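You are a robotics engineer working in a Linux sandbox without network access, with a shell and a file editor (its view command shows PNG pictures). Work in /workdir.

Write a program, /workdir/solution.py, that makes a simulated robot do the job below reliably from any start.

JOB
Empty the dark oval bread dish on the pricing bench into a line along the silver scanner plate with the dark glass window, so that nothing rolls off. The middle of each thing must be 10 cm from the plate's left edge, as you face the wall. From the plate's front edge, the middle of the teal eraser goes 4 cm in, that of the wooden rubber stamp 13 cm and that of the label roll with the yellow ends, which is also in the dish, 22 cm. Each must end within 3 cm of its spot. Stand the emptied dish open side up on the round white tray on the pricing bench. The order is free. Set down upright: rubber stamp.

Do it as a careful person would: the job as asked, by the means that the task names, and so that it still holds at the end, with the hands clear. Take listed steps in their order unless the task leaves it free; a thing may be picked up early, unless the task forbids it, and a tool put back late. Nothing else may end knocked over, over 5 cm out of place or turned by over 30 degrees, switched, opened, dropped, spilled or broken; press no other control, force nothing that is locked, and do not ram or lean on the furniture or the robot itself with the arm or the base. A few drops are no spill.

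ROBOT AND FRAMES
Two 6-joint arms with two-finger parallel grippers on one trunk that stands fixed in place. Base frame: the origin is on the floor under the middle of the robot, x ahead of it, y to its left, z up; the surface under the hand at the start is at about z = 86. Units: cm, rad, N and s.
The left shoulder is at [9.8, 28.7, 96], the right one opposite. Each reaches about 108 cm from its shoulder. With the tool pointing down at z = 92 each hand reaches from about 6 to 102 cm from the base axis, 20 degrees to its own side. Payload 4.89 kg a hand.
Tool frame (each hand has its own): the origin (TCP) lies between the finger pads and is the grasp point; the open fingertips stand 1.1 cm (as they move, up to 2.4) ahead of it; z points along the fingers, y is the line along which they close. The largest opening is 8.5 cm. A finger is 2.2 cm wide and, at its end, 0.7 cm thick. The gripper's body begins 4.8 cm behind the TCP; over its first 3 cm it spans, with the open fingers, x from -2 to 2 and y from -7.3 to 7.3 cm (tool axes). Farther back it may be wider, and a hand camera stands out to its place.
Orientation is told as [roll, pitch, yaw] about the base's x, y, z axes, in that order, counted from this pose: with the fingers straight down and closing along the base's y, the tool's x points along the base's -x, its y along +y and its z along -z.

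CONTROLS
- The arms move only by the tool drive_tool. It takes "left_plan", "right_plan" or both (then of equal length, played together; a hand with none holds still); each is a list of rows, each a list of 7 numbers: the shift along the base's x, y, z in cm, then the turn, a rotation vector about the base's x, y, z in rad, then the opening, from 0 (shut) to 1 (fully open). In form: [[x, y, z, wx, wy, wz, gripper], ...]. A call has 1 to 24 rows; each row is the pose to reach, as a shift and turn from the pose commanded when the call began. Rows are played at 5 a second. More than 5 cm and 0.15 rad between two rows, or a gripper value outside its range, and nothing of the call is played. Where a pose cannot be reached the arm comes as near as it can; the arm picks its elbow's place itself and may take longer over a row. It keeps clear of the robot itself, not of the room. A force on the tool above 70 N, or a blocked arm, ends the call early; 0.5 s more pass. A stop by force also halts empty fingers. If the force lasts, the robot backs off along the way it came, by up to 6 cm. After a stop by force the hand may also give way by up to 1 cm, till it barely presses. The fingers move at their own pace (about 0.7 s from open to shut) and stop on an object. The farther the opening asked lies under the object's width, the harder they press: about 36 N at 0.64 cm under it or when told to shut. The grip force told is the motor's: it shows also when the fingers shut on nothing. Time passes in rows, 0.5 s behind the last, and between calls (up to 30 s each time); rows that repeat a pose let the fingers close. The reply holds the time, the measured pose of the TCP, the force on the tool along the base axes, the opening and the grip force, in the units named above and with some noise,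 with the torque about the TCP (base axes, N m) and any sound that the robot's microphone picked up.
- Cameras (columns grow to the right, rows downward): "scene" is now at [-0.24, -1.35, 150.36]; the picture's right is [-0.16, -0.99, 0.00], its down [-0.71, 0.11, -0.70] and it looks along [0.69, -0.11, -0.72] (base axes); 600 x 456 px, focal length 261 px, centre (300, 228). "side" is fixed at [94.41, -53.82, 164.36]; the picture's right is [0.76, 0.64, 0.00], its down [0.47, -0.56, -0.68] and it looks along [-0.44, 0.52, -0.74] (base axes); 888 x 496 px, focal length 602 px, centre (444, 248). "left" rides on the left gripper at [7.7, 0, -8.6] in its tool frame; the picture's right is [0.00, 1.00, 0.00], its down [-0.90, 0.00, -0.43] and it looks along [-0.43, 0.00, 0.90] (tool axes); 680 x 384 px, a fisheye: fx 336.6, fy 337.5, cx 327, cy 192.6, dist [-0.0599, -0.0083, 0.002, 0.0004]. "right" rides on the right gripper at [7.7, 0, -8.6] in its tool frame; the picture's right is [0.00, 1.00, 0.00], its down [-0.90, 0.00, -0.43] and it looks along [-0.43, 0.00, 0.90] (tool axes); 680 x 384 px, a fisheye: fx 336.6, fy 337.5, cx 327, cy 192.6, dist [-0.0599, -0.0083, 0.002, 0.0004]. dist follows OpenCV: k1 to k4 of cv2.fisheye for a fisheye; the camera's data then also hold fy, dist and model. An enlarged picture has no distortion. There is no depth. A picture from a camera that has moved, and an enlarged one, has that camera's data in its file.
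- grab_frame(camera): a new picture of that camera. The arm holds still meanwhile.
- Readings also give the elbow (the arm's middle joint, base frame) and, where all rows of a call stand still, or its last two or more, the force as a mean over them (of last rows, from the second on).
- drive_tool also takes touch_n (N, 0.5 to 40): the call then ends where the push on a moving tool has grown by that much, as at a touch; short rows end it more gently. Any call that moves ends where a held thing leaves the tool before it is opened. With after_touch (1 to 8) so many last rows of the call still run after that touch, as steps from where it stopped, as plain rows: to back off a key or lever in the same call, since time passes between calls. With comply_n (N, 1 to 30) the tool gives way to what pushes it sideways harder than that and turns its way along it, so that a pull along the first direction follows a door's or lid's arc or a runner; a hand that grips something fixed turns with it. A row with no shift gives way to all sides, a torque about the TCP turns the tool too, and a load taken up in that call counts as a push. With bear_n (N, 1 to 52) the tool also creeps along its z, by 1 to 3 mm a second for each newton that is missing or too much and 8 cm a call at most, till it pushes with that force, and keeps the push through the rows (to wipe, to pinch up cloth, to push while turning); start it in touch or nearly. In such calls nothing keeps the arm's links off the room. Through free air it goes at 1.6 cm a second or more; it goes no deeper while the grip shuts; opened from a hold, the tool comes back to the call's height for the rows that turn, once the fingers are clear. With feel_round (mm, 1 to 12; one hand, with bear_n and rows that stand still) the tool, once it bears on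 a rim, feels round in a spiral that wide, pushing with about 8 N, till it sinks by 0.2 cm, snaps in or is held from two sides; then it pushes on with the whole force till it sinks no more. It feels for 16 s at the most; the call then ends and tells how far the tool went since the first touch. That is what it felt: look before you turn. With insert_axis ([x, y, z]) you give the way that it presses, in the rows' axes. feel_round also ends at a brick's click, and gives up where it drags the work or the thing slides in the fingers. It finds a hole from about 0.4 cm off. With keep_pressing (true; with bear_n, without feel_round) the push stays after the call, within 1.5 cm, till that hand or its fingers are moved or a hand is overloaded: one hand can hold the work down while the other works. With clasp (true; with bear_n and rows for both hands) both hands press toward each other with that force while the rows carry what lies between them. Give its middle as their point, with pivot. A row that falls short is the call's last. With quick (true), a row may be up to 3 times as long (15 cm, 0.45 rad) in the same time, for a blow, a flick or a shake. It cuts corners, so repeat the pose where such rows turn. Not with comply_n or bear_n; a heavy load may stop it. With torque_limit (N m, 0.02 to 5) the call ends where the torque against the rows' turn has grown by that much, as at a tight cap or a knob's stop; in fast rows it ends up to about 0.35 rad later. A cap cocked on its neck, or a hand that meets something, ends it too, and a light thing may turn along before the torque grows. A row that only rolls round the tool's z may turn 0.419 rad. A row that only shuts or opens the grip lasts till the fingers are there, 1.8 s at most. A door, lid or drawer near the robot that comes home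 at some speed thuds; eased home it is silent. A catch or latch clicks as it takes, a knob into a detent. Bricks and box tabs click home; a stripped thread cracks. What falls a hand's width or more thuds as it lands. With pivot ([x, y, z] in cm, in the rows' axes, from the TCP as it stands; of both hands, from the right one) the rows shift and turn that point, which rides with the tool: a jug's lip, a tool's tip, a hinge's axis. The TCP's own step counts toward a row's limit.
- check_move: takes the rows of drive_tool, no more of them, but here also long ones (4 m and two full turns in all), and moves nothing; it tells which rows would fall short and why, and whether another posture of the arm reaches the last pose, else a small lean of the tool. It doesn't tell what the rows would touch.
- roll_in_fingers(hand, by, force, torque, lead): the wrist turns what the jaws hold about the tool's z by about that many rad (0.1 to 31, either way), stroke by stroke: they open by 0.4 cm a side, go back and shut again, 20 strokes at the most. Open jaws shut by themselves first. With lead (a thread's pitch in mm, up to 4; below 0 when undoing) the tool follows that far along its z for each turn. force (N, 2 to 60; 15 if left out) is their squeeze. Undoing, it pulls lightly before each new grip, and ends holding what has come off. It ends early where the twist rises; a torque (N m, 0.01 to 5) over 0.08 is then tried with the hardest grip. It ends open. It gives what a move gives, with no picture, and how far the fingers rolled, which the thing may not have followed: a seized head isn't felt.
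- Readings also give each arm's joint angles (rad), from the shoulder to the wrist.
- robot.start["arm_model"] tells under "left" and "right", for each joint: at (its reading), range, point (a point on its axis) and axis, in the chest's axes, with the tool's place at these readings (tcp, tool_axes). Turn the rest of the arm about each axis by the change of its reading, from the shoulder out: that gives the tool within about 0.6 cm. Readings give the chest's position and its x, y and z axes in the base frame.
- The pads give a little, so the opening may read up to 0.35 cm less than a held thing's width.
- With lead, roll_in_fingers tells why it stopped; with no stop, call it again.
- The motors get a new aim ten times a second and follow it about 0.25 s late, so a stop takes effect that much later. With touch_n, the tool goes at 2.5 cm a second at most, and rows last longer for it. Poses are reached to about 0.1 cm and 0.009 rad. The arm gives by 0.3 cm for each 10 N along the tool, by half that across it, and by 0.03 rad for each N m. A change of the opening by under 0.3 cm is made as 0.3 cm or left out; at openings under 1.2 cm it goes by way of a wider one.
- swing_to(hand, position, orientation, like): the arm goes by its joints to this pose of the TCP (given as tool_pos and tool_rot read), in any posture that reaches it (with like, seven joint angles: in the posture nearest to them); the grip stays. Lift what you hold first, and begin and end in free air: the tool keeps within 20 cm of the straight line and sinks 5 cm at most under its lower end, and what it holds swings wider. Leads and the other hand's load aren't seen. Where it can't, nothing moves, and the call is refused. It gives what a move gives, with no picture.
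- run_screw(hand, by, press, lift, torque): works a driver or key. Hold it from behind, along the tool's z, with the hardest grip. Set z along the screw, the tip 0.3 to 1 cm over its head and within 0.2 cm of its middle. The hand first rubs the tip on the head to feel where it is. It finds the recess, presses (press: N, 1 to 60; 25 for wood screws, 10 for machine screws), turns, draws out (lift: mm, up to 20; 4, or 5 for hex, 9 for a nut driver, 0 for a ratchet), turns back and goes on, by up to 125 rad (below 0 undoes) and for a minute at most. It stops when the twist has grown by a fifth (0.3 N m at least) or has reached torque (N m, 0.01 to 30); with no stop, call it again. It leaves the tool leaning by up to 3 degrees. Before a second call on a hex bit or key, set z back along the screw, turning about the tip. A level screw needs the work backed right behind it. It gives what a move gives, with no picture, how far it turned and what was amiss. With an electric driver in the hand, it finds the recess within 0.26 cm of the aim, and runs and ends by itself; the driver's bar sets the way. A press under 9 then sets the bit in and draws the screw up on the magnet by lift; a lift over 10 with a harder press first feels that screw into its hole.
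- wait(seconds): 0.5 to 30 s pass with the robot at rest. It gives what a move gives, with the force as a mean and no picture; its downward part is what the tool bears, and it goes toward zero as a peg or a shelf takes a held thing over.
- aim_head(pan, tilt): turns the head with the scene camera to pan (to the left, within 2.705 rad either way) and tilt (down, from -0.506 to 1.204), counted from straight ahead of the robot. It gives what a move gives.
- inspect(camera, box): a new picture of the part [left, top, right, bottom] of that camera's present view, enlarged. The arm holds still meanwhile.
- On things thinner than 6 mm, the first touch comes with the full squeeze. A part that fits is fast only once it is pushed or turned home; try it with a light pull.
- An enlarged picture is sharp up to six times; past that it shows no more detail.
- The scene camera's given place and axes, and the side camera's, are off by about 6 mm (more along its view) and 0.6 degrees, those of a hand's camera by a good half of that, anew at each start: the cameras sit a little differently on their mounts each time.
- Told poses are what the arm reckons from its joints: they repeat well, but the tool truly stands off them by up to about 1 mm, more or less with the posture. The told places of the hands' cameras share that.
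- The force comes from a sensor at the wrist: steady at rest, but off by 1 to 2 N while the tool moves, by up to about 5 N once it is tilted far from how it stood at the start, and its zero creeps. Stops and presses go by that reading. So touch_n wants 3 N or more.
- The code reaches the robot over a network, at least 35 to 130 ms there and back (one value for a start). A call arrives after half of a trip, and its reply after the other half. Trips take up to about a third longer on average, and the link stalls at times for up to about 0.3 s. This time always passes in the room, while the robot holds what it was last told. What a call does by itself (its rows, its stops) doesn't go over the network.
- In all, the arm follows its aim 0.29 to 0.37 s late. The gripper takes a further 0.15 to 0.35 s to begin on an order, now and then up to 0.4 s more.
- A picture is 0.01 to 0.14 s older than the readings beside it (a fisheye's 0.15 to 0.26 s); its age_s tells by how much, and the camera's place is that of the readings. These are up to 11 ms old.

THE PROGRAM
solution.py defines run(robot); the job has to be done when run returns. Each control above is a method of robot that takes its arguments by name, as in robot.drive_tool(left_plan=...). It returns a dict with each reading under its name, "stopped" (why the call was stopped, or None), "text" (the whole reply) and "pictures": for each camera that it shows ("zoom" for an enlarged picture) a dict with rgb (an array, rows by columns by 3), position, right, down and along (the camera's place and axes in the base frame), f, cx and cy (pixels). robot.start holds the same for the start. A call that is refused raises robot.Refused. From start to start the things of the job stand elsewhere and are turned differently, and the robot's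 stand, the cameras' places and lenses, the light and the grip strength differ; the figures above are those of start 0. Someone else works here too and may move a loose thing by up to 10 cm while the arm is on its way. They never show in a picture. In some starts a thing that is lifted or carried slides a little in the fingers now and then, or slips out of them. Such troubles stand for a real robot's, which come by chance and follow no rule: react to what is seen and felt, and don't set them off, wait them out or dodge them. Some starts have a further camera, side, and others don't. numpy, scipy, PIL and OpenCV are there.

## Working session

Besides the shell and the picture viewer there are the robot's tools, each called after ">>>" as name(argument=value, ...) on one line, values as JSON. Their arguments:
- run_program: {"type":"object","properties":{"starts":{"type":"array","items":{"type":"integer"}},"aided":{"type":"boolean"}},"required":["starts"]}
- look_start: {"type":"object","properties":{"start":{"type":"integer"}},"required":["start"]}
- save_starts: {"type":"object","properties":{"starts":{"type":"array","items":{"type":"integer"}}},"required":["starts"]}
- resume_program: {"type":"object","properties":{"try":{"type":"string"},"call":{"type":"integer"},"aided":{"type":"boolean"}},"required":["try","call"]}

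Start 0 reads:
time: 0.0
left_tool_pos: [64.47, 44.66, 111.48]
left_tool_rot: [-0.002, -0.002, -0.002]
left_wrist_force: [0.0, 0.0, 0.0]
left_torque: [0.0, 0.0, 0.0]
left_grip_width: 8.53
left_grasp_force: 0.0
left_joint angles: [-0.278, 0.185, 0.0, 1.44, 1.625, 1.567, -0.279]
left_elbow: [13.69, 43.49, 137.8]
right_tool_pos: [47.23, -4.86, 117.85]
right_tool_rot: [0.0, -0.002, 0.0]
right_wrist_force: [0.0, 0.0, 0.0]
right_torque: [0.0, 0.0, 0.0]
right_grip_width: 8.53
right_grasp_force: 0.0
right_joint angles: [0.49, 0.113, 0.0, 1.361, 1.475, 1.573, 0.49]
right_elbow: [9.89, -39.1, 138.19]
chest position: [-0.0, -0.01, 95.98]
chest axes: [[1.0, -0.0002, 0.0], [0.0002, 1.0, 0.0], [0.0, 0.0, 1.0]]
head pan, tilt: [-0.161, 0.801]
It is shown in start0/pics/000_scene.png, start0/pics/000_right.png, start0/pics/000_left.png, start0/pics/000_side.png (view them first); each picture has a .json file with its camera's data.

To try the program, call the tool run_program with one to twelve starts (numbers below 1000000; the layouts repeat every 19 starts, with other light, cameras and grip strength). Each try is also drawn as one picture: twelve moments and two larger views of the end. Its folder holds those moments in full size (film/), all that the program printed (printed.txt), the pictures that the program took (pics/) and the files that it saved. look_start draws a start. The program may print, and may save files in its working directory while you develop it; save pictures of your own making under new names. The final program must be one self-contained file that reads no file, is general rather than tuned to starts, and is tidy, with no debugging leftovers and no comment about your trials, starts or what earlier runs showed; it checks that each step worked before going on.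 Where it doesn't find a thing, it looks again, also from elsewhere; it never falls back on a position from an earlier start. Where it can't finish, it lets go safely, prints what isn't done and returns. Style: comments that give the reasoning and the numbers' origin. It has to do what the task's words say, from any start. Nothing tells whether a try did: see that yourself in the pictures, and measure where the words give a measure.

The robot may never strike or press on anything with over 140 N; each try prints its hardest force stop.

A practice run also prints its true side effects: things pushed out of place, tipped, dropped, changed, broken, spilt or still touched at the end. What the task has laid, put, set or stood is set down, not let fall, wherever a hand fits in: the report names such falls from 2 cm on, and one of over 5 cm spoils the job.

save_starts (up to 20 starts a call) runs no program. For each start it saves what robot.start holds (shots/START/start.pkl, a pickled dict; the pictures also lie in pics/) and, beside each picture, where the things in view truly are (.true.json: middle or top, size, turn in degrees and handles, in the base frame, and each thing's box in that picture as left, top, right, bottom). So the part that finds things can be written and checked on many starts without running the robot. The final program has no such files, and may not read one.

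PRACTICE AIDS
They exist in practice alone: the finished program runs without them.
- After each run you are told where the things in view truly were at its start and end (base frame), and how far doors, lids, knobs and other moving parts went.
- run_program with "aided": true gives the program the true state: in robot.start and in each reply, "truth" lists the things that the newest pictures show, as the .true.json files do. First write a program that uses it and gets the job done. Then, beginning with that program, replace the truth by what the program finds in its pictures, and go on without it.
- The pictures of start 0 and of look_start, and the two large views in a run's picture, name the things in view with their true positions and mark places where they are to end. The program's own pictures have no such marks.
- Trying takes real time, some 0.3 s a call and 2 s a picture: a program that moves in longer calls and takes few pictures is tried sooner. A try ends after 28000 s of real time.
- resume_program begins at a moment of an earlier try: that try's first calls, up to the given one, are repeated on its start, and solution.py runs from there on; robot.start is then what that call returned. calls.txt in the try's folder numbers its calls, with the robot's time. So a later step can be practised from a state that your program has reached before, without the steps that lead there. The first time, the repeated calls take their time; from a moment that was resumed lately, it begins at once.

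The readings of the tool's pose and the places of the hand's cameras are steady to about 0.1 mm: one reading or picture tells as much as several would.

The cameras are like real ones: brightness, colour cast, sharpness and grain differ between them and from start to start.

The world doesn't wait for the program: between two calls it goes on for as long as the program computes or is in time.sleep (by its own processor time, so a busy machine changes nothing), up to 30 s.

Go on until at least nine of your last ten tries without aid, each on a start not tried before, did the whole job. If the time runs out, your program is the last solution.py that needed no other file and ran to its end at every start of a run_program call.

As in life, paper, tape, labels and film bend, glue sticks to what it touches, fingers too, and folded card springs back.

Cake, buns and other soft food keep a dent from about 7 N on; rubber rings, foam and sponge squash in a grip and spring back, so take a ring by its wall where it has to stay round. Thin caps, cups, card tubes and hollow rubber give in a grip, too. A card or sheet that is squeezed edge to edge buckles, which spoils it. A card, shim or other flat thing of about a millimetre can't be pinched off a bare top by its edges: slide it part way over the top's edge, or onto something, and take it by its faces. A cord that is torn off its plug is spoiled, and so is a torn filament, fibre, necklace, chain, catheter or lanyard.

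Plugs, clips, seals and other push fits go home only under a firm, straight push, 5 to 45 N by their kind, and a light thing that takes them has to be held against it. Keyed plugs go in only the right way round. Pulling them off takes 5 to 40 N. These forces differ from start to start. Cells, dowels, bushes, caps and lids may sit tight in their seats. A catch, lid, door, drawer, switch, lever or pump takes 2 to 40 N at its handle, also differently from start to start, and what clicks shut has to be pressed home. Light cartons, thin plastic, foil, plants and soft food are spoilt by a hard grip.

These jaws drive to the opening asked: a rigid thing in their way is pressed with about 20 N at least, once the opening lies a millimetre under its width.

```bash
cd /workdir; ls -laR . | head -50; cat start0/pics/*.json; nproc; python3 -c "import cv2, scipy, numpy, sys; print(cv2.__version__, scipy.__version__, numpy.__version__, sys.version)"
```

```text
.:
total 16
drwxr-xr-x  4 agent agent 4096 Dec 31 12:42 .
drwxr-xr-x 22 root  root  4096 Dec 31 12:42 ..
drwxr-xr-x  2 agent agent 4096 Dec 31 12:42 pics
drwxr-xr-x  3 agent agent 4096 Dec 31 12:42 start0

./pics:
total 8
drwxr-xr-x 2 agent agent 4096 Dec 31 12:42 .
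drwxr-xr-x 4 agent agent 4096 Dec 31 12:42 ..

./start0:
total 12
drwxr-xr-x 3 agent agent 4096 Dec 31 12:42 .
drwxr-xr-x 4 agent agent 4096 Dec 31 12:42 ..
drwxr-xr-x 2 agent agent 4096 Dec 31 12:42 pics

./start0/pics:
total 1920
drwxr-xr-x 2 agent agent   4096 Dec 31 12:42 .
drwxr-xr-x 3 agent agent   4096 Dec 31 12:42 ..
-rw-r--r-- 1 agent agent    270 Jan  1  1970 000_left.json
-rw-r--r-- 1 agent agent 388772 Jan  1  1970 000_left.png
-rw-r--r-- 1 agent agent    271 Jan  1  1970 000_right.json
-rw-r--r-- 1 agent agent 412232 Jan  1  1970 000_right.png
-rw-r--r-- 1 agent agent    197 Jan  1  1970 000_scene.json
-rw-r--r-- 1 agent agent 429419 Jan  1  1970 000_scene.png
-rw-r--r-- 1 agent agent    195 Jan  1  1970 000_side.json
-rw-r--r-- 1 agent agent 705899 Jan  1  1970 000_side.png
{"position": [56.78, 44.72, 120.16], "right": [0.0012, 1.0, -0.0028], "down": [0.9019, 0.0001, 0.4319], "along": [0.4319, -0.0031, -0.9019], "f": 336.6, "cx": 327.0, "cy": 192.6, "fy": 337.5, "dist": [-0.0599, -0.0083, 0.002, 0.0004], "model": "fisheye", "age_s": 0.244}{"position": [39.49, -4.85, 126.48], "right": [0.0006, 1.0, -0.0003], "down": [0.9016, -0.0004, 0.4326], "along": [0.4326, -0.0005, -0.9016], "f": 336.6, "cx": 327.0, "cy": 192.6, "fy": 337.5, "dist": [-0.0599, -0.0083, 0.002, 0.0004], "model": "fisheye", "age_s": 0.232}{"position": [-0.24, -1.35, 150.36], "right": [-0.1598, -0.9871, 0.0], "down": [-0.7085, 0.1147, -0.6964], "along": [0.6874, -0.1113, -0.7177], "f": 261.2, "cx": 300.0, "cy": 228.0, "age_s": 0.027}{"position": [94.41, -53.82, 164.36], "right": [0.7642, 0.6449, 0.0], "down": [0.4742, -0.5619, -0.6778], "along": [-0.4372, 0.518, -0.7352], "f": 601.6, "cx": 444.0, "cy": 248.0, "age_s": 0.015}2
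4.12.0 1.16.1 2.3.5 3.13.15 (main, Aug  5 2026, 12:25:43) [GCC 15.3.0]
```

View /workdir/start0/pics/000_scene.png

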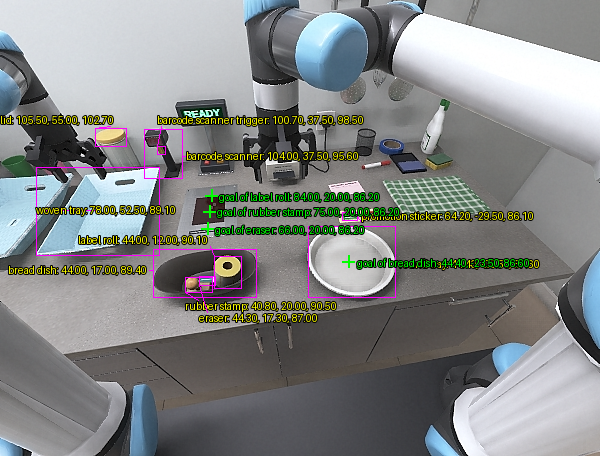

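View /workdir/start0/pics/000_right.png

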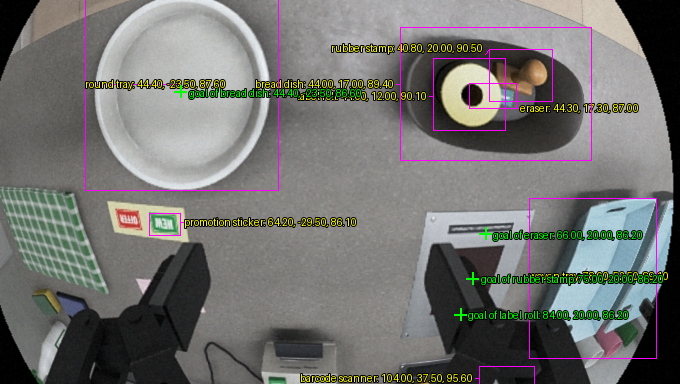

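View /workdir/start0/pics/000_left.png

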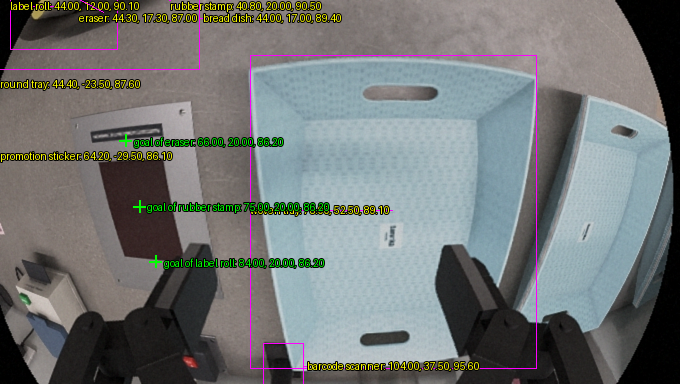

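View /workdir/start0/pics/000_side.png

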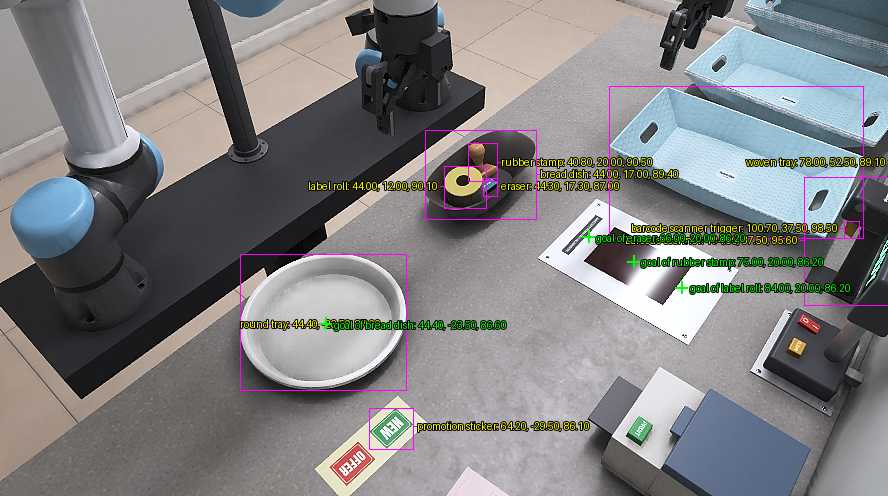

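>>> save_starts(starts=[0,1,2,3,4,5,6,7,8,9,10,11,12,13,14,15,16,17,18,19])

```text
shots/0: start.pkl, pics/000_scene.true.json, pics/000_right.true.json, pics/000_left.true.json, pics/000_side.true.json
shots/1: start.pkl, pics/000_scene.true.json, pics/000_right.true.json, pics/000_left.true.json, pics/000_side.true.json
shots/2: start.pkl, pics/000_scene.true.json, pics/000_right.true.json, pics/000_left.true.json, pics/000_side.true.json
shots/3: start.pkl, pics/000_scene.true.json, pics/000_right.true.json, pics/000_left.true.json, pics/000_side.true.json
shots/4: start.pkl, pics/000_scene.true.json, pics/000_right.true.json, pics/000_left.true.json, pics/000_side.true.json
shots/5: start.pkl, pics/000_scene.true.json, pics/000_right.true.json, pics/000_left.true.json, pics/000_side.true.json
shots/6: start.pkl, pics/000_scene.true.json, pics/000_right.true.json, pics/000_left.true.json, pics/000_side.true.json
shots/7: start.pkl, pics/000_scene.true.json, pics/000_right.true.json, pics/000_left.true.json, pics/000_side.true.json
shots/8: start.pkl, pics/000_scene.true.json, pics/000_right.true.json, pics/000_left.true.json, pics/000_side.true.json
shots/9: start.pkl, pics/000_scene.true.json, pics/000_right.true.json, pics/000_left.true.json, pics/000_side.true.json
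shots/10: start.pkl, pics/000_scene.true.json, pics/000_right.true.json, pics/000_left.true.json, pics/000_side.true.json
shots/11: start.pkl, pics/000_scene.true.json, pics/000_right.true.json, pics/000_left.true.json, pics/000_side.true.json
shots/12: start.pkl, pics/000_scene.true.json, pics/000_right.true.json, pics/000_left.true.json, pics/000_side.true.json
shots/13: start.pkl, pics/000_scene.true.json, pics/000_right.true.json, pics/000_left.true.json, pics/000_side.true.json
shots/14: start.pkl, pics/000_scene.true.json, pics/000_right.true.json, pics/000_left.true.json, pics/000_side.true.json
shots/15: start.pkl, pics/000_scene.true.json, pics/000_right.true.json, pics/000_left.true.json, pics/000_side.true.json
shots/16: start.pkl, pics/000_scene.true.json, pics/000_right.true.json, pics/000_left.true.json, pics/000_side.true.json
shots/17: start.pkl, pics/000_scene.true.json, pics/000_right.true.json, pics/000_left.true.json, pics/000_side.true.json
shots/18: start.pkl, pics/000_scene.true.json, pics/000_right.true.json, pics/000_left.true.json, pics/000_side.true.json
shots/19: start.pkl, pics/000_scene.true.json, pics/000_right.true.json, pics/000_left.true.json, pics/000_side.true.json
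```

```bash
cd /workdir; ls shots/0 shots/0/pics; cat shots/0/pics/000_scene.true.json; echo; python3 -c "
import pickle
d=pickle.load(open('shots/0/start.pkl','rb'))
for k,v in d.items():
    if k=='pictures':
        for c,p in v.items(): print(c,{a:(b if a!='rgb' else b.shape) for a,b in p.items()})
    else: print(repr(k),repr(v))
"
```

```text
shots/0:
pics
start.pkl

shots/0/pics:
000_left.json
000_left.png
000_left.true.json
000_right.json
000_right.png
000_right.true.json
000_scene.json
000_scene.png
000_scene.true.json
000_side.json
000_side.png
000_side.true.json
{"time_s": 0.0, "things": [{"name": "label roll", "centre": [44.0, 12.0, 90.1], "size": [7.0, 7.0, 6.0], "yaw": -89.0, "tilt": 13, "foot_top_z": [86.3, 93.9], "box": [214, 256, 241, 288]}, {"name": "scanner plate", "top": [76.0, 20.0, 86.2], "size": [20.0, 28.0], "yaw": -90.0}, {"name": "rubber stamp", "centre": [40.8, 20.0, 90.5], "size": [6.2, 3.2, 7.8], "yaw": -98.0, "tilt": 19, "foot_top_z": [86.3, 94.7], "handles": [[40.1, 20.1, 92.6]], "box": [185, 277, 212, 292]}, {"name": "eraser", "centre": [44.3, 17.3, 87.0], "size": [6.2, 2.2, 1.2], "yaw": -94.0, "tilt": 0, "foot_top_z": [86.4, 87.6], "box": [199, 276, 215, 285]}, {"name": "bread dish", "centre": [44.0, 17.0, 89.4], "size": [26.4, 13.1, 6.7], "yaw": -90.0, "tilt": 0, "foot_top_z": [86.0, 92.7], "box": [153, 249, 256, 297]}, {"name": "round tray", "centre": [44.4, -23.5, 87.6], "size": [25.4, 25.4, 3.2], "yaw": 169.0, "tilt": 0, "foot_top_z": [86.0, 89.2], "box": [308, 226, 395, 297]}, {"name": "woven tray", "centre": [78.0, 52.5, 89.1], "size": [27.5, 40.7, 6.3], "yaw": -88.0, "tilt": 0, "foot_top_z": [86.0, 92.3], "box": [36, 167, 159, 255]}, {"name": "barcode scanner trigger", "centre": [100.7, 37.5, 98.5], "handles": [[99.8, 37.5, 98.0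]], "moves": "turns", "axis": [0.0, -1.0, 0.0], "pivot": [101.2, 37.5, 100.4], "now": -0.0, "shut_open": [0.0, 12.0], "box": [157, 146, 165, 154]}, {"name": "barcode scanner", "centre": [104.0, 37.5, 95.6], "size": [6.6, 11.5, 19.3], "yaw": -90.0, "tilt": 0, "foot_top_z": [86.0, 105.3], "handles": [[104.3, 37.5, 93.5]], "box": [144, 129, 182, 178]}, {"name": "lid", "centre": [105.5, 55.0, 102.7], "size": [10.0, 10.0, 2.5], "yaw": -80.0, "tilt": 0, "foot_top_z": [101.4, 104.0], "box": [95, 128, 126, 146]}, {"name": "promotion sticker", "centre": [64.2, -29.5, 86.1], "size": [5.0, 3.6, 0.0], "yaw": -94.0, "tilt": 0, "foot_top_z": [86.1, 86.1], "box": [342, 212, 357, 220]}]}
'stopped' None
'text' 'time: 0.0\nleft_tool_pos: [64.47, 44.66, 111.48]\nleft_tool_rot: [-0.002, -0.002, -0.002]\nleft_wrist_force: [0.0, 0.0, 0.0]\nleft_torque: [0.0, 0.0, 0.0]\nleft_grip_width: 8.53\nleft_grasp_force: 0.0\nleft_joint angles: [-0.278, 0.185, 0.0, 1.44, 1.625, 1.567, -0.279]\nleft_elbow: [13.69, 43.49, 137.8]\nright_tool_pos: [47.23, -4.86, 117.85]\nright_tool_rot: [0.0, -0.002, 0.0]\nright_wrist_force: [0.0, 0.0, 0.0]\nright_torque: [0.0, 0.0, 0.0]\nright_grip_width: 8.53\nright_grasp_force: 0.0\nright_joint angles: [0.49, 0.113, 0.0, 1.361, 1.475, 1.573, 0.49]\nright_elbow: [9.89, -39.1, 138.19]\nchest position: [-0.0, -0.01, 95.98]\nchest axes: [[1.0, -0.0002, 0.0], [0.0002, 1.0, 0.0], [0.0, 0.0, 1.0]]\nhead pan, tilt: [-0.161, 0.801]'
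'time' 0.0
'left_tool_pos' [64.47, 44.66, 111.48]
'left_tool_rot' [-0.002, -0.002, -0.002]
'left_wrist_force' [0.0, 0.0, 0.0]
'left_torque' [0.0, 0.0, 0.0]
'left_grip_width' 8.53
'left_grasp_force' 0.0
'left_joint angles' [-0.278, 0.185, 0.0, 1.44, 1.625, 1.567, -0.279]
'left_elbow' [13.69, 43.49, 137.8]
'right_tool_pos' [47.23, -4.86, 117.85]
'right_tool_rot' [0.0, -0.002, 0.0]
'right_wrist_force' [0.0, 0.0, 0.0]
'right_torque' [0.0, 0.0, 0.0]
'right_grip_width' 8.53
'right_grasp_force' 0.0
'right_joint angles' [0.49, 0.113, 0.0, 1.361, 1.475, 1.573, 0.49]
'right_elbow' [9.89, -39.1, 138.19]
'chest position' [-0.0, -0.01, 95.98]
'chest axes' [[1.0, -0.0002, 0.0], [0.0002, 1.0, 0.0], [0.0, 0.0, 1.0]]
'head pan, tilt' [-0.161, 0.801]
scene {'position': array([ -0.24,  -1.35, 150.36]), 'right': array([-0.1598, -0.9871,  0.    ]), 'down': array([-0.7085,  0.1147, -0.6964]), 'along': array([ 0.6874, -0.1113, -0.7177]), 'f': 261.2, 'cx': 300.0, 'cy': 228.0, 'age_s': 0.027, 'rgb': (456, 600, 3)}
right {'position': array([ 39.49,  -4.85, 126.48]), 'right': array([ 6.e-04,  1.e+00, -3.e-04]), 'down': array([ 9.016e-01, -4.000e-04,  4.326e-01]), 'along': array([ 4.326e-01, -5.000e-04, -9.016e-01]), 'f': 336.6, 'cx': 327.0, 'cy': 192.6, 'fy': 337.5, 'dist': array([-0.0599, -0.0083,  0.002 ,  0.0004]), 'model': 'fisheye', 'age_s': 0.232, 'rgb': (384, 680, 3)}
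left {'position': array([ 56.78,  44.72, 120.16]), 'right': array([ 0.0012,  1.    , -0.0028]), 'down': array([9.019e-01, 1.000e-04, 4.319e-01]), 'along': array([ 0.4319, -0.0031, -0.9019]), 'f': 336.6, 'cx': 327.0, 'cy': 192.6, 'fy': 337.5, 'dist': array([-0.0599, -0.0083,  0.002 ,  0.0004]), 'model': 'fisheye', 'age_s': 0.244, 'rgb': (384, 680, 3)}
side {'position': array([ 94.41, -53.82, 164.36]), 'right': array([0.7642, 0.6449, 0.    ]), 'down': array([ 0.4742, -0.5619, -0.6778]), 'along': array([-0.4372,  0.518 , -0.7352]), 'f': 601.6, 'cx': 444.0, 'cy': 248.0, 'age_s': 0.015, 'rgb': (496, 888, 3)}
'arm_model' {'left': {'at': [-0.27821, 0.18431, 0.0, 1.44025, 1.6256, 1.568, -0.27908], 'range': [[-2.96706, 2.96706], [-1.65806, 1.95477], [0.0, 0.0], [0.03491, 2.86234], [-1.15192, 4.76475], [-2.96706, 2.96706], [-3.05433, 3.05433]], 'point': [[6.0, 42.0, 0.0], [9.79, 28.73, 0.0], [9.79, 28.73, 0.0], [13.68, 43.47, 41.78], [51.32, 54.21, 39.67], [54.81, 42.0, 39.67], [64.44, 44.73, 29.69]], 'axis': [[0.0, 0.0, -1.0], [-0.2746, 0.9616, 0.0], [0.0, 0.0, 0.0], [-0.2746, 0.9616, 0.0], [0.2746, -0.9616, 0.0], [0.9616, 0.2746, 0.0011], [-0.0018, 0.0023, 1.0]], 'slides': [False, False, False, False, False, False, False], 'tcp': [64.47, 44.69, 15.48], 'tool_axes': [[-1.0, 0.0009, -0.0018], [0.0009, 1.0, -0.0023], [0.0018, -0.0023, -1.0]]}, 'right': {'at': [0.49009, 0.11327, 0.0, 1.36048, 1.47568, 1.57184, 0.49026], 'range': [[-2.96706, 2.96706], [-1.65806, 1.95477], [0.0, 0.0], [0.03491, 2.86234], [-1.15192, 4.76475], [-2.96706, 2.96706], [-3.05433, 3.05433]], 'point': [[6.0, -42.0, 0.0], [-0.49, -29.82, 0.0], [-0.49, -29.82, 0.0], [9.91, -39.12, 42.23], [44.33, -20.76, 46.03], [38.35, -9.55, 46.03], [47.2, -4.85, 36.05]], 'axis': [[0.0, 0.0, 1.0], [-0.4706, 0.8823, 0.0], [0.0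, 0.0, 0.0], [-0.4706, 0.8823, 0.0], [0.4706, -0.8823, 0.0], [-0.8823, -0.4706, -0.0019], [0.0021, 0.0, -1.0]], 'slides': [False, False, False, False, False, False, False], 'tcp': [47.23, -4.85, 21.84], 'tool_axes': [[-1.0, 0.0003, -0.0021], [0.0003, 1.0, 0.0], [0.0021, 0.0, -1.0]]}}
```

```bash
cd /workdir; cat > summ.py <<'E'
import pickle,json,glob,sys
for s in map(int,sys.argv[1:]):
    d=pickle.load(open(f'shots/{s}/start.pkl','rb'))
    T={}
    for f in glob.glob(f'shots/{s}/pics/*.true.json'):
        for t in json.load(open(f))['things']: T[t['name']]=t
    print('==',s,list(d['pictures']),'L',d['left_tool_pos'],d['left_tool_rot'],'R',d['right_tool_pos'],d['right_tool_rot'],d['head pan, tilt'],d['chest position'], d['pictures']['scene']['f'], d['pictures']['left']['f'])
    for n in ['scanner plate','bread dish','round tray','label roll','rubber stamp','eraser']:
        t=T.get(n)
        if t: print('   ',n,t.get('centre',t.get('top')),t['size'],'yaw',t['yaw'],'tilt',t.get('tilt'),t.get('foot_top_z'),t.get('handles',''))
        else: print('   ',n,'--')
    print('    others',[(n,t.get('centre')) for n,t in T.items() if n not in ['scanner plate','bread dish','round tray','label roll','rubber stamp','eraser']])
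E
python3 summ.py $(seq 0 19)
```

```text
== 0 ['scene', 'right', 'left', 'side'] L [64.47, 44.66, 111.48] [-0.002, -0.002, -0.002] R [47.23, -4.86, 117.85] [0.0, -0.002, 0.0] [-0.161, 0.801] [-0.0, -0.01, 95.98] 261.2 336.6
    scanner plate [76.0, 20.0, 86.2] [20.0, 28.0] yaw -90.0 tilt None None 
    bread dish [44.0, 17.0, 89.4] [26.4, 13.1, 6.7] yaw -90.0 tilt 0 [86.0, 92.7] 
    round tray [44.4, -23.5, 87.6] [25.4, 25.4, 3.2] yaw 169.0 tilt 0 [86.0, 89.2] 
    label roll [44.0, 12.0, 90.1] [7.0, 7.0, 6.0] yaw -89.0 tilt 13 [86.3, 93.9] 
    rubber stamp [40.8, 20.0, 90.5] [6.2, 3.2, 7.8] yaw -98.0 tilt 19 [86.3, 94.7] [[40.1, 20.1, 92.6]]
    eraser [44.3, 17.3, 87.0] [6.2, 2.2, 1.2] yaw -94.0 tilt 0 [86.4, 87.6] 
    others [('woven tray', [78.0, 52.5, 89.1]), ('barcode scanner trigger', [100.7, 37.5, 98.5]), ('barcode scanner', [104.0, 37.5, 95.6]), ('lid', [105.5, 55.0, 102.7]), ('promotion sticker', [64.2, -29.5, 86.1])]
== 1 ['scene', 'right', 'left', 'side'] L [50.86, 34.28, 112.96] [0.0, 0.0, 0.0] R [52.64, -19.22, 114.35] [0.0, 0.0, 0.002] [0.014, 0.815] [-0.0, -0.01, 96.0] 270.7 336.6
    scanner plate [81.0, 15.0, 86.2] [20.0, 28.0] yaw -90.0 tilt None None 
    bread dish [49.0, 12.0, 89.4] [26.4, 13.1, 6.7] yaw -90.0 tilt 0 [86.0, 92.7] 
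    round tray [52.2, -24.9, 87.6] [25.4, 25.4, 3.2] yaw -89.0 tilt 0 [86.0, 89.2] 
    label roll [49.0, 7.1, 90.1] [7.0, 7.0, 6.0] yaw -88.0 tilt 12 [86.3, 93.9] 
    rubber stamp [46.9, 14.7, 90.3] [6.2, 3.2, 7.8] yaw -99.0 tilt 0 [86.4, 94.2] [[46.9, 14.7, 92.5]]
    eraser [49.4, 12.7, 87.0] [6.2, 2.2, 1.2] yaw -97.0 tilt 0 [86.4, 87.6] 
    others [('promotion sticker', [68.8, -41.5, 86.1]), ('backing card', [69.0, -38.0, 86.0]), ('woven tray', [83.0, 47.5, 89.1])]
== 2 ['scene', 'right', 'left', 'side'] L [53.09, 29.89, 113.8] [0.0, 0.0, 0.0] R [46.68, -8.38, 120.01] [0.0, 0.0, 0.0] [-0.084, 0.813] [-0.02, 0.01, 95.99] 268.6 336.6
    scanner plate [76.0, 20.0, 86.2] [20.0, 28.0] yaw -90.0 tilt None None 
    bread dish [44.0, 17.0, 89.4] [26.4, 13.1, 6.7] yaw -90.0 tilt 0 [86.0, 92.7] 
    round tray [42.9, -29.4, 87.6] [25.4, 25.4, 3.2] yaw -15.0 tilt 0 [86.0, 89.2] 
    label roll [44.0, 12.0, 90.1] [7.0, 7.0, 6.0] yaw -89.0 tilt 13 [86.3, 93.9] 
    rubber stamp [40.8, 20.0, 90.5] [6.2, 3.2, 7.8] yaw -98.0 tilt 19 [86.3, 94.7] [[40.1, 20.1, 92.6]]
    eraser [44.3, 17.3, 87.0] [6.2, 2.2, 1.2] yaw -94.0 tilt 0 [86.4, 87.6] 
    others [('woven tray', [78.0, 52.5, 89.1]), ('promotion sticker', [64.2, -29.5, 86.1])]
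== 3 ['scene', 'right', 'left', 'side'] L [51.3, 22.58, 110.86] [0.0, 0.0, 0.0] R [53.13, -17.97, 118.53] [0.0, 0.002, 0.0] [-0.372, 0.852] [-0.01, -0.01, 96.0] 252.5 336.6
    scanner plate [81.0, 15.0, 86.2] [20.0, 28.0] yaw -90.0 tilt None None 
    bread dish [49.0, 12.0, 89.4] [26.4, 13.1, 6.7] yaw -90.0 tilt 0 [86.0, 92.7] 
    round tray [48.1, -35.1, 87.6] [25.4, 25.4, 3.2] yaw 118.0 tilt 0 [86.0, 89.2] 
    label roll [49.0, 7.0, 90.1] [7.0, 7.0, 6.0] yaw -89.0 tilt 13 [86.3, 93.9] 
    rubber stamp [45.8, 15.1, 90.5] [6.2, 3.2, 7.8] yaw -98.0 tilt 19 [86.3, 94.7] [[45.1, 15.1, 92.6]]
    eraser [49.3, 12.3, 87.0] [6.2, 2.2, 1.2] yaw -94.0 tilt 0 [86.4, 87.6] 
    others [('promotion sticker', [68.8, -41.5, 86.1]), ('backing card', [69.0, -38.0, 86.0])]
== 4 ['scene', 'right', 'left', 'side'] L [45.41, 45.05, 115.91] [0.0, 0.0, 0.0] R [46.96, -6.56, 118.42] [0.0, -0.002, 0.0] [0.08, 0.853] [-0.01, 0.01, 95.98] 285.4 336.6
    scanner plate [81.0, 25.0, 86.2] [20.0, 28.0] yaw -90.0 tilt None None 
    bread dish [49.0, 22.0, 89.4] [26.4, 13.1, 6.7] yaw -90.0 tilt 0 [86.0, 92.7] 
    round tray [47.5, -12.9, 87.6] [25.4, 25.4, 3.2] yaw 151.0 tilt 0 [86.0, 89.2] 
    label roll [49.0, 17.1, 90.1] [7.0, 7.0, 6.0] yaw -88.0 tilt 12 [86.3, 93.9] 
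    rubber stamp [46.9, 24.7, 90.3] [6.2, 3.2, 7.8] yaw -99.0 tilt 0 [86.4, 94.2] [[46.9, 24.7, 92.5]]
    eraser [49.4, 22.7, 87.0] [6.2, 2.2, 1.2] yaw -97.0 tilt 0 [86.4, 87.6] 
    others [('promotion sticker', [69.2, -24.5, 86.1]), ('backing card', [69.0, -28.0, 86.0])]
== 5 ['scene', 'right', 'left', 'side'] L [52.59, 51.42, 110.54] [0.0, 0.0, 0.0] R [47.24, -4.36, 114.82] [0.0, 0.0, 0.0] [0.024, 0.855] [-0.01, -0.01, 95.99] 276.8 336.6
    scanner plate [81.0, 25.0, 86.2] [20.0, 28.0] yaw -90.0 tilt None None 
    bread dish [49.0, 22.0, 89.4] [26.4, 13.1, 6.7] yaw -90.0 tilt 0 [86.0, 92.7] 
    round tray [48.4, -12.2, 87.6] [25.4, 25.4, 3.2] yaw -113.0 tilt 0 [86.0, 89.2] 
    label roll [49.0, 17.1, 90.1] [7.0, 7.0, 6.0] yaw -88.0 tilt 12 [86.3, 93.9] 
    rubber stamp [46.9, 24.7, 90.3] [6.2, 3.2, 7.8] yaw -99.0 tilt 0 [86.4, 94.2] [[46.9, 24.7, 92.5]]
    eraser [49.4, 22.7, 87.0] [6.2, 2.2, 1.2] yaw -97.0 tilt 0 [86.4, 87.6] 
    others [('woven tray', [83.0, 57.5, 89.1]), ('promotion sticker', [69.2, -24.5, 86.1]), ('backing card', [69.0, -28.0, 86.0])]
== 6 ['scene', 'right', 'left', 'side'] L [47.85, 29.18, 121.1] [0.0, 0.0, 0.0] R [46.48, -9.2, 117.74] [-0.004, 0.004, 0.009] [-0.199, 0.983] [-0.0, -0.01, 96.0] 255.4 336.6
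    scanner plate [81.0, 15.0, 86.2] [20.0, 28.0] yaw -90.0 tilt None None 
    bread dish [49.0, 12.0, 89.4] [26.4, 13.1, 6.7] yaw -90.0 tilt 0 [86.0, 92.7] 
    round tray [47.4, -36.4, 87.6] [25.4, 25.4, 3.2] yaw -85.0 tilt 0 [86.0, 89.2] 
    label roll [49.0, 7.1, 90.1] [7.0, 7.0, 6.0] yaw -88.0 tilt 12 [86.3, 93.9] 
    rubber stamp [46.9, 14.7, 90.3] [6.2, 3.2, 7.8] yaw -99.0 tilt 0 [86.4, 94.2] [[46.9, 14.7, 92.5]]
    eraser [49.4, 12.7, 87.0] [6.2, 2.2, 1.2] yaw -97.0 tilt 0 [86.4, 87.6] 
    others []
== 7 ['scene', 'right', 'left', 'side'] L [49.7, 33.35, 114.33] [0.0, 0.0, 0.0] R [52.08, -20.68, 115.38] [0.0, 0.0, 0.0] [-0.145, 0.677] [0.02, 0.01, 96.01] 275.1 336.6
    scanner plate [86.0, 15.0, 86.2] [20.0, 28.0] yaw -90.0 tilt None None 
    bread dish [54.0, 12.0, 89.4] [26.4, 13.1, 6.7] yaw -90.0 tilt 0 [86.0, 92.7] 
    round tray [53.1, -34.9, 87.6] [25.4, 25.4, 3.2] yaw -153.0 tilt 0 [86.0, 89.2] 
    label roll [54.0, 7.0, 90.1] [7.0, 7.0, 6.0] yaw -89.0 tilt 13 [86.3, 93.9] 
    rubber stamp [50.8, 15.0, 90.5] [6.2, 3.2, 7.8] yaw -98.0 tilt 19 [86.3, 94.7] [[50.1, 15.1, 92.6]]
    eraser [54.3, 12.3, 87.0] [6.2, 2.2, 1.2] yaw -94.0 tilt 0 [86.4, 87.6] 
    others [('promotion sticker', [73.7, -41.5, 86.1]), ('backing card', [74.0, -38.0, 86.0])]
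== 8 ['scene', 'right', 'left', 'side'] L [48.99, 27.2, 114.58] [0.0, 0.0, 0.0] R [46.06, -11.32, 119.26] [0.0, -0.002, 0.0] [-0.108, 1.007] [-0.02, -0.0, 96.0] 243.1 336.6
    scanner plate [76.0, 15.0, 86.2] [20.0, 28.0] yaw -90.0 tilt None None 
    bread dish [44.0, 12.0, 89.4] [26.4, 13.1, 6.7] yaw -90.0 tilt 0 [86.0, 92.7] 
    round tray [43.2, -29.9, 87.6] [25.4, 25.4, 3.2] yaw 151.0 tilt 0 [86.0, 89.2] 
    label roll [44.0, 7.0, 90.1] [7.0, 7.0, 6.0] yaw -89.0 tilt 13 [86.3, 93.9] 
    rubber stamp [40.8, 15.1, 90.5] [6.2, 3.2, 7.8] yaw -98.0 tilt 19 [86.3, 94.7] [[40.1, 15.1, 92.6]]
    eraser [44.3, 12.3, 87.0] [6.2, 2.2, 1.2] yaw -94.0 tilt 0 [86.4, 87.6] 
    others [('promotion sticker', [64.2, -34.5, 86.1]), ('woven tray', [78.0, 47.5, 89.1])]
== 9 ['scene', 'right', 'left', 'side'] L [49.72, 25.92, 120.36] [-0.003, 0.002, 0.002] R [52.64, -19.18, 119.41] [0.0, 0.0, -0.002] [-0.157, 0.73] [-0.01, -0.01, 96.01] 252.0 336.6
    scanner plate [76.0, 15.0, 86.2] [20.0, 28.0] yaw -90.0 tilt None None 
    bread dish [44.0, 12.0, 89.4] [26.4, 13.1, 6.7] yaw -90.0 tilt 0 [86.0, 92.7] 
    round tray [45.4, -25.9, 87.6] [25.4, 25.4, 3.2] yaw 82.0 tilt 0 [86.0, 89.2] 
    label roll [44.0, 7.1, 90.1] [7.0, 7.0, 6.0] yaw -88.0 tilt 12 [86.3, 93.9] 
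    rubber stamp [41.9, 14.7, 90.3] [6.2, 3.2, 7.8] yaw -99.0 tilt 0 [86.4, 94.2] [[41.9, 14.7, 92.5]]
    eraser [44.4, 12.7, 87.0] [6.2, 2.2, 1.2] yaw -97.0 tilt 0 [86.4, 87.6] 
    others [('promotion sticker', [63.7, -41.5, 86.1]), ('backing card', [64.0, -38.0, 86.0])]
== 10 ['scene', 'right', 'left', 'side'] L [48.97, 35.83, 118.45] [0.0, 0.0, 0.0] R [45.59, -13.19, 120.31] [0.0, 0.0, 0.0] [-0.138, 0.829] [0.02, -0.01, 96.03] 307.6 336.6
    scanner plate [81.0, 20.0, 86.2] [20.0, 28.0] yaw -90.0 tilt None None 
    bread dish [49.0, 17.0, 89.4] [26.4, 13.1, 6.7] yaw -90.0 tilt 0 [86.0, 92.7] 
    round tray [48.9, -20.2, 87.6] [25.4, 25.4, 3.2] yaw 84.0 tilt 0 [86.0, 89.2] 
    label roll [49.0, 12.1, 90.1] [7.0, 7.0, 6.0] yaw -88.0 tilt 12 [86.3, 93.9] 
    rubber stamp [46.9, 19.7, 90.3] [6.2, 3.2, 7.8] yaw -99.0 tilt 0 [86.4, 94.2] [[46.9, 19.7, 92.5]]
    eraser [49.4, 17.7, 87.0] [6.2, 2.2, 1.2] yaw -97.0 tilt 0 [86.4, 87.6] 
    others [('promotion sticker', [69.2, -29.5, 86.1])]
== 11 ['scene', 'right', 'left', 'side'] L [57.38, 26.99, 114.52] [0.0, 0.0, 0.0] R [45.13, -14.76, 120.45] [0.0, -0.003, 0.0] [-0.166, 0.86] [0.0, -0.01, 96.0] 250.1 336.6
    scanner plate [86.0, 15.0, 86.2] [20.0, 28.0] yaw -90.0 tilt None None 
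    bread dish [54.0, 12.0, 89.4] [26.4, 13.1, 6.7] yaw -90.0 tilt 0 [86.0, 92.7] 
    round tray [53.0, -29.3, 87.6] [25.4, 25.4, 3.2] yaw 12.0 tilt 0 [86.0, 89.2] 
    label roll [54.0, 7.1, 90.1] [7.0, 7.0, 6.0] yaw -88.0 tilt 12 [86.3, 93.9] 
    rubber stamp [51.9, 14.7, 90.3] [6.2, 3.2, 7.8] yaw -99.0 tilt 0 [86.4, 94.2] [[51.9, 14.7, 92.5]]
    eraser [54.4, 12.7, 87.0] [6.2, 2.2, 1.2] yaw -97.0 tilt 0 [86.4, 87.6] 
    others []
== 12 ['scene', 'right', 'left', 'side'] L [56.19, 47.12, 117.27] [0.0, 0.0, 0.0] R [54.24, -14.1, 113.97] [-0.002, 0.0, -0.002] [0.15, 0.862] [-0.0, -0.0, 96.0] 267.3 336.6
    scanner plate [86.0, 20.0, 86.2] [20.0, 28.0] yaw -90.0 tilt None None 
    bread dish [54.0, 17.0, 89.4] [26.4, 13.1, 6.7] yaw -90.0 tilt 0 [86.0, 92.7] 
    round tray [72.2, -11.7, 87.6] [25.4, 25.4, 3.2] yaw -87.0 tilt 0 [86.0, 89.2] 
    label roll [54.0, 12.1, 90.1] [7.0, 7.0, 6.0] yaw -88.0 tilt 12 [86.3, 93.9] 
    rubber stamp [51.9, 19.7, 90.3] [6.2, 3.2, 7.8] yaw -99.0 tilt 0 [86.4, 94.2] [[51.9, 19.7, 92.5]]
    eraser [54.4, 17.7, 87.0] [6.2, 2.2, 1.2] yaw -97.0 tilt 0 [86.4, 87.6] 
    others [('promotion sticker', [73.8, -36.5, 86.1]), ('backing card', [74.0, -33.0, 86.0]), ('woven tray', [88.0, 52.5, 89.1])]
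== 13 ['scene', 'right', 'left', 'side'] L [56.86, 32.0, 116.44] [0.0, 0.0, 0.0] R [53.84, -15.66, 115.24] [0.0, 0.0, 0.0] [-0.141, 0.937] [-0.01, -0.0, 96.0] 263.1 336.6
    scanner plate [81.0, 20.0, 86.2] [20.0, 28.0] yaw -90.0 tilt None None 
    bread dish [49.0, 17.0, 89.4] [26.4, 13.1, 6.7] yaw -90.0 tilt 0 [86.0, 92.7] 
    round tray [48.7, -31.4, 87.6] [25.4, 25.4, 3.2] yaw 157.0 tilt 0 [86.0, 89.2] 
    label roll [49.0, 12.1, 90.1] [7.0, 7.0, 6.0] yaw -88.0 tilt 12 [86.3, 93.9] 
    rubber stamp [46.9, 19.7, 90.3] [6.2, 3.2, 7.8] yaw -99.0 tilt 0 [86.4, 94.2] [[46.9, 19.7, 92.5]]
    eraser [49.4, 17.7, 87.0] [6.2, 2.2, 1.2] yaw -97.0 tilt 0 [86.4, 87.6] 
    others [('promotion sticker', [68.8, -36.5, 86.1]), ('backing card', [69.0, -33.0, 86.0]), ('woven tray', [83.0, 52.5, 89.1])]
== 14 ['scene', 'right', 'left', 'side'] L [47.03, 30.46, 115.92] [0.0, 0.0, 0.0] R [46.81, -7.74, 118.48] [0.0, 0.0, 0.0] [-0.056, 0.782] [0.0, -0.01, 96.0] 224.3 336.6
    scanner plate [81.0, 20.0, 86.2] [20.0, 28.0] yaw -90.0 tilt None None 
    bread dish [49.0, 17.0, 89.4] [26.4, 13.1, 6.7] yaw -90.0 tilt 0 [86.0, 92.7] 
    round tray [46.6, -24.9, 87.6] [25.4, 25.4, 3.2] yaw 101.0 tilt 0 [86.0, 89.2] 
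    label roll [49.0, 12.1, 90.1] [7.0, 7.0, 6.0] yaw -88.0 tilt 12 [86.3, 93.9] 
    rubber stamp [46.9, 19.7, 90.3] [6.2, 3.2, 7.8] yaw -99.0 tilt 0 [86.4, 94.2] [[46.9, 19.7, 92.5]]
    eraser [49.4, 17.7, 87.0] [6.2, 2.2, 1.2] yaw -97.0 tilt 0 [86.4, 87.6] 
    others []
== 15 ['scene', 'right', 'left', 'side'] L [48.43, 28.22, 115.14] [0.0, 0.0, 0.0] R [46.81, -7.79, 115.76] [0.0, 0.0, 0.0] [-0.089, 0.846] [-0.01, 0.0, 96.01] 254.3 336.6
    scanner plate [81.0, 20.0, 86.2] [20.0, 28.0] yaw -90.0 tilt None None 
    bread dish [49.0, 17.0, 89.4] [26.4, 13.1, 6.7] yaw -90.0 tilt 0 [86.0, 92.7] 
    round tray [51.5, -33.1, 87.6] [25.4, 25.4, 3.2] yaw -2.0 tilt 0 [86.0, 89.2] 
    label roll [49.0, 12.1, 90.1] [7.0, 7.0, 6.0] yaw -88.0 tilt 12 [86.3, 93.9] 
    rubber stamp [46.9, 19.7, 90.3] [6.2, 3.2, 7.8] yaw -99.0 tilt 0 [86.4, 94.2] [[46.9, 19.7, 92.5]]
    eraser [49.4, 17.7, 87.0] [6.2, 2.2, 1.2] yaw -97.0 tilt 0 [86.4, 87.6] 
    others [('promotion sticker', [69.2, -29.5, 86.1]), ('backing card', [69.0, -33.0, 86.0])]
== 16 ['scene', 'right', 'left', 'side'] L [56.69, 37.32, 114.06] [0.0, -0.002, 0.0] R [47.04, -5.96, 115.19] [0.0, 0.0, 0.002] [-0.065, 0.696] [-0.01, 0.0, 96.0] 279.3 336.6
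    scanner plate [86.0, 20.0, 86.2] [20.0, 28.0] yaw -90.0 tilt None None 
    bread dish [54.0, 17.0, 89.4] [26.4, 13.1, 6.7] yaw -90.0 tilt 0 [86.0, 92.7] 
    round tray [52.5, -17.9, 87.6] [25.4, 25.4, 3.2] yaw 23.0 tilt 0 [86.0, 89.2] 
    label roll [54.0, 12.1, 90.1] [7.0, 7.0, 6.0] yaw -88.0 tilt 12 [86.3, 93.9] 
    rubber stamp [51.9, 19.7, 90.3] [6.2, 3.2, 7.8] yaw -99.0 tilt 0 [86.4, 94.2] [[51.9, 19.7, 92.5]]
    eraser [54.4, 17.7, 87.0] [6.2, 2.2, 1.2] yaw -97.0 tilt 0 [86.4, 87.6] 
    others [('woven tray', [88.0, 52.5, 89.1])]
== 17 ['scene', 'right', 'left', 'side'] L [55.06, 30.8, 113.37] [0.0, -0.002, 0.0] R [38.21, -6.74, 121.06] [0.002, 0.0, 0.0] [-0.176, 0.745] [0.0, 0.01, 96.01] 262.1 336.6
    scanner plate [81.0, 20.0, 86.2] [20.0, 28.0] yaw -90.0 tilt None None 
    bread dish [49.0, 17.0, 89.4] [26.4, 13.1, 6.7] yaw -90.0 tilt 0 [86.0, 92.7] 
    round tray [45.8, -22.9, 87.6] [25.4, 25.4, 3.2] yaw -175.0 tilt 0 [86.0, 89.2] 
    label roll [49.0, 12.1, 90.1] [7.0, 7.0, 6.0] yaw -88.0 tilt 12 [86.3, 93.9] 
    rubber stamp [46.9, 19.7, 90.3] [6.2, 3.2, 7.8] yaw -99.0 tilt 0 [86.4, 94.2] [[46.9, 19.7, 92.5]]
    eraser [49.4, 17.7, 87.0] [6.2, 2.2, 1.2] yaw -97.0 tilt 0 [86.4, 87.6] 
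    others [('woven tray', [83.0, 52.5, 89.1])]
== 18 ['scene', 'right', 'left', 'side'] L [50.85, 40.58, 117.29] [0.0, 0.002, 0.0] R [54.4, -13.58, 112.73] [0.0, 0.0, 0.0] [-0.157, 0.97] [-0.0, 0.0, 95.99] 269.7 336.6
    scanner plate [81.0, 20.0, 86.2] [20.0, 28.0] yaw -90.0 tilt None None 
    bread dish [49.0, 17.0, 89.4] [26.4, 13.1, 6.7] yaw -90.0 tilt 0 [86.0, 92.7] 
    round tray [48.6, -18.9, 87.6] [25.4, 25.4, 3.2] yaw -7.0 tilt 0 [86.0, 89.2] 
    label roll [49.0, 12.1, 90.1] [7.0, 7.0, 6.0] yaw -88.0 tilt 12 [86.3, 93.9] 
    rubber stamp [46.9, 19.7, 90.3] [6.2, 3.2, 7.8] yaw -99.0 tilt 0 [86.4, 94.2] [[46.9, 19.7, 92.5]]
    eraser [49.4, 17.7, 87.0] [6.2, 2.2, 1.2] yaw -97.0 tilt 0 [86.4, 87.6] 
    others [('promotion sticker', [68.8, -36.5, 86.1]), ('backing card', [69.0, -33.0, 86.0])]
== 19 ['scene', 'right', 'left', 'side'] L [43.8, 34.97, 120.89] [-0.002, 0.0, 0.004] R [54.81, -11.71, 112.96] [0.0, 0.0, 0.0] [0.005, 0.923] [-0.0, 0.01, 96.0] 250.4 336.6
    scanner plate [76.0, 20.0, 86.2] [20.0, 28.0] yaw -90.0 tilt None None 
    bread dish [44.0, 17.0, 89.4] [26.4, 13.1, 6.7] yaw -90.0 tilt 0 [86.0, 92.7] 
    round tray [44.4, -23.5, 87.6] [25.4, 25.4, 3.2] yaw 169.0 tilt 0 [86.0, 89.2] 
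    label roll [44.0, 12.1, 90.1] [7.0, 7.0, 6.0] yaw -88.0 tilt 12 [86.3, 93.9] 
    rubber stamp [41.9, 19.7, 90.3] [6.2, 3.2, 7.8] yaw -99.0 tilt 0 [86.4, 94.2] [[41.9, 19.7, 92.5]]
    eraser [44.4, 17.7, 87.0] [6.2, 2.2, 1.2] yaw -97.0 tilt 0 [86.4, 87.6] 
    others [('promotion sticker', [63.8, -36.5, 86.1]), ('backing card', [64.0, -33.0, 86.0]), ('print key', [91.3, -12.8, 94.9]), ('delivery docket', [80.0, -33.0, 86.0])]
```

```bash
cd /workdir; cat > mont.py <<'E'
import sys,cv2,numpy as np
def mont(files,cols,scale,out):
    ims=[cv2.imread(f) if isinstance(f,str) else f for f in files]
    h=max(i.shape[0] for i in ims); w=max(i.shape[1] for i in ims)
    rows=(len(ims)+cols-1)//cols
    M=np.zeros((rows*h,cols*w,3),np.uint8)
    for k,i in enumerate(ims):
        M[k//cols*h:k//cols*h+i.shape[0],k%cols*w:k%cols*w+i.shape[1]]=i
    M=cv2.resize(M,None,fx=scale,fy=scale,interpolation=cv2.INTER_AREA if scale<1 else cv2.INTER_CUBIC)
    cv2.imwrite(out,M)
if __name__=='__main__':
    mont(sys.argv[4:],int(sys.argv[2]),float(sys.argv[3]),sys.argv[1])
E
mkdir -p v; python3 mont.py v/scenes.png 4 0.75 $(for i in $(seq 0 11); do echo shots/$i/pics/000_scene.png; done); python3 mont.py v/lefts.png 3 0.9 $(for i in 1 2 3 6 8 12 13 14 15; do echo shots/$i/pics/000_left.png; done)
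```

```text
(no output)
```

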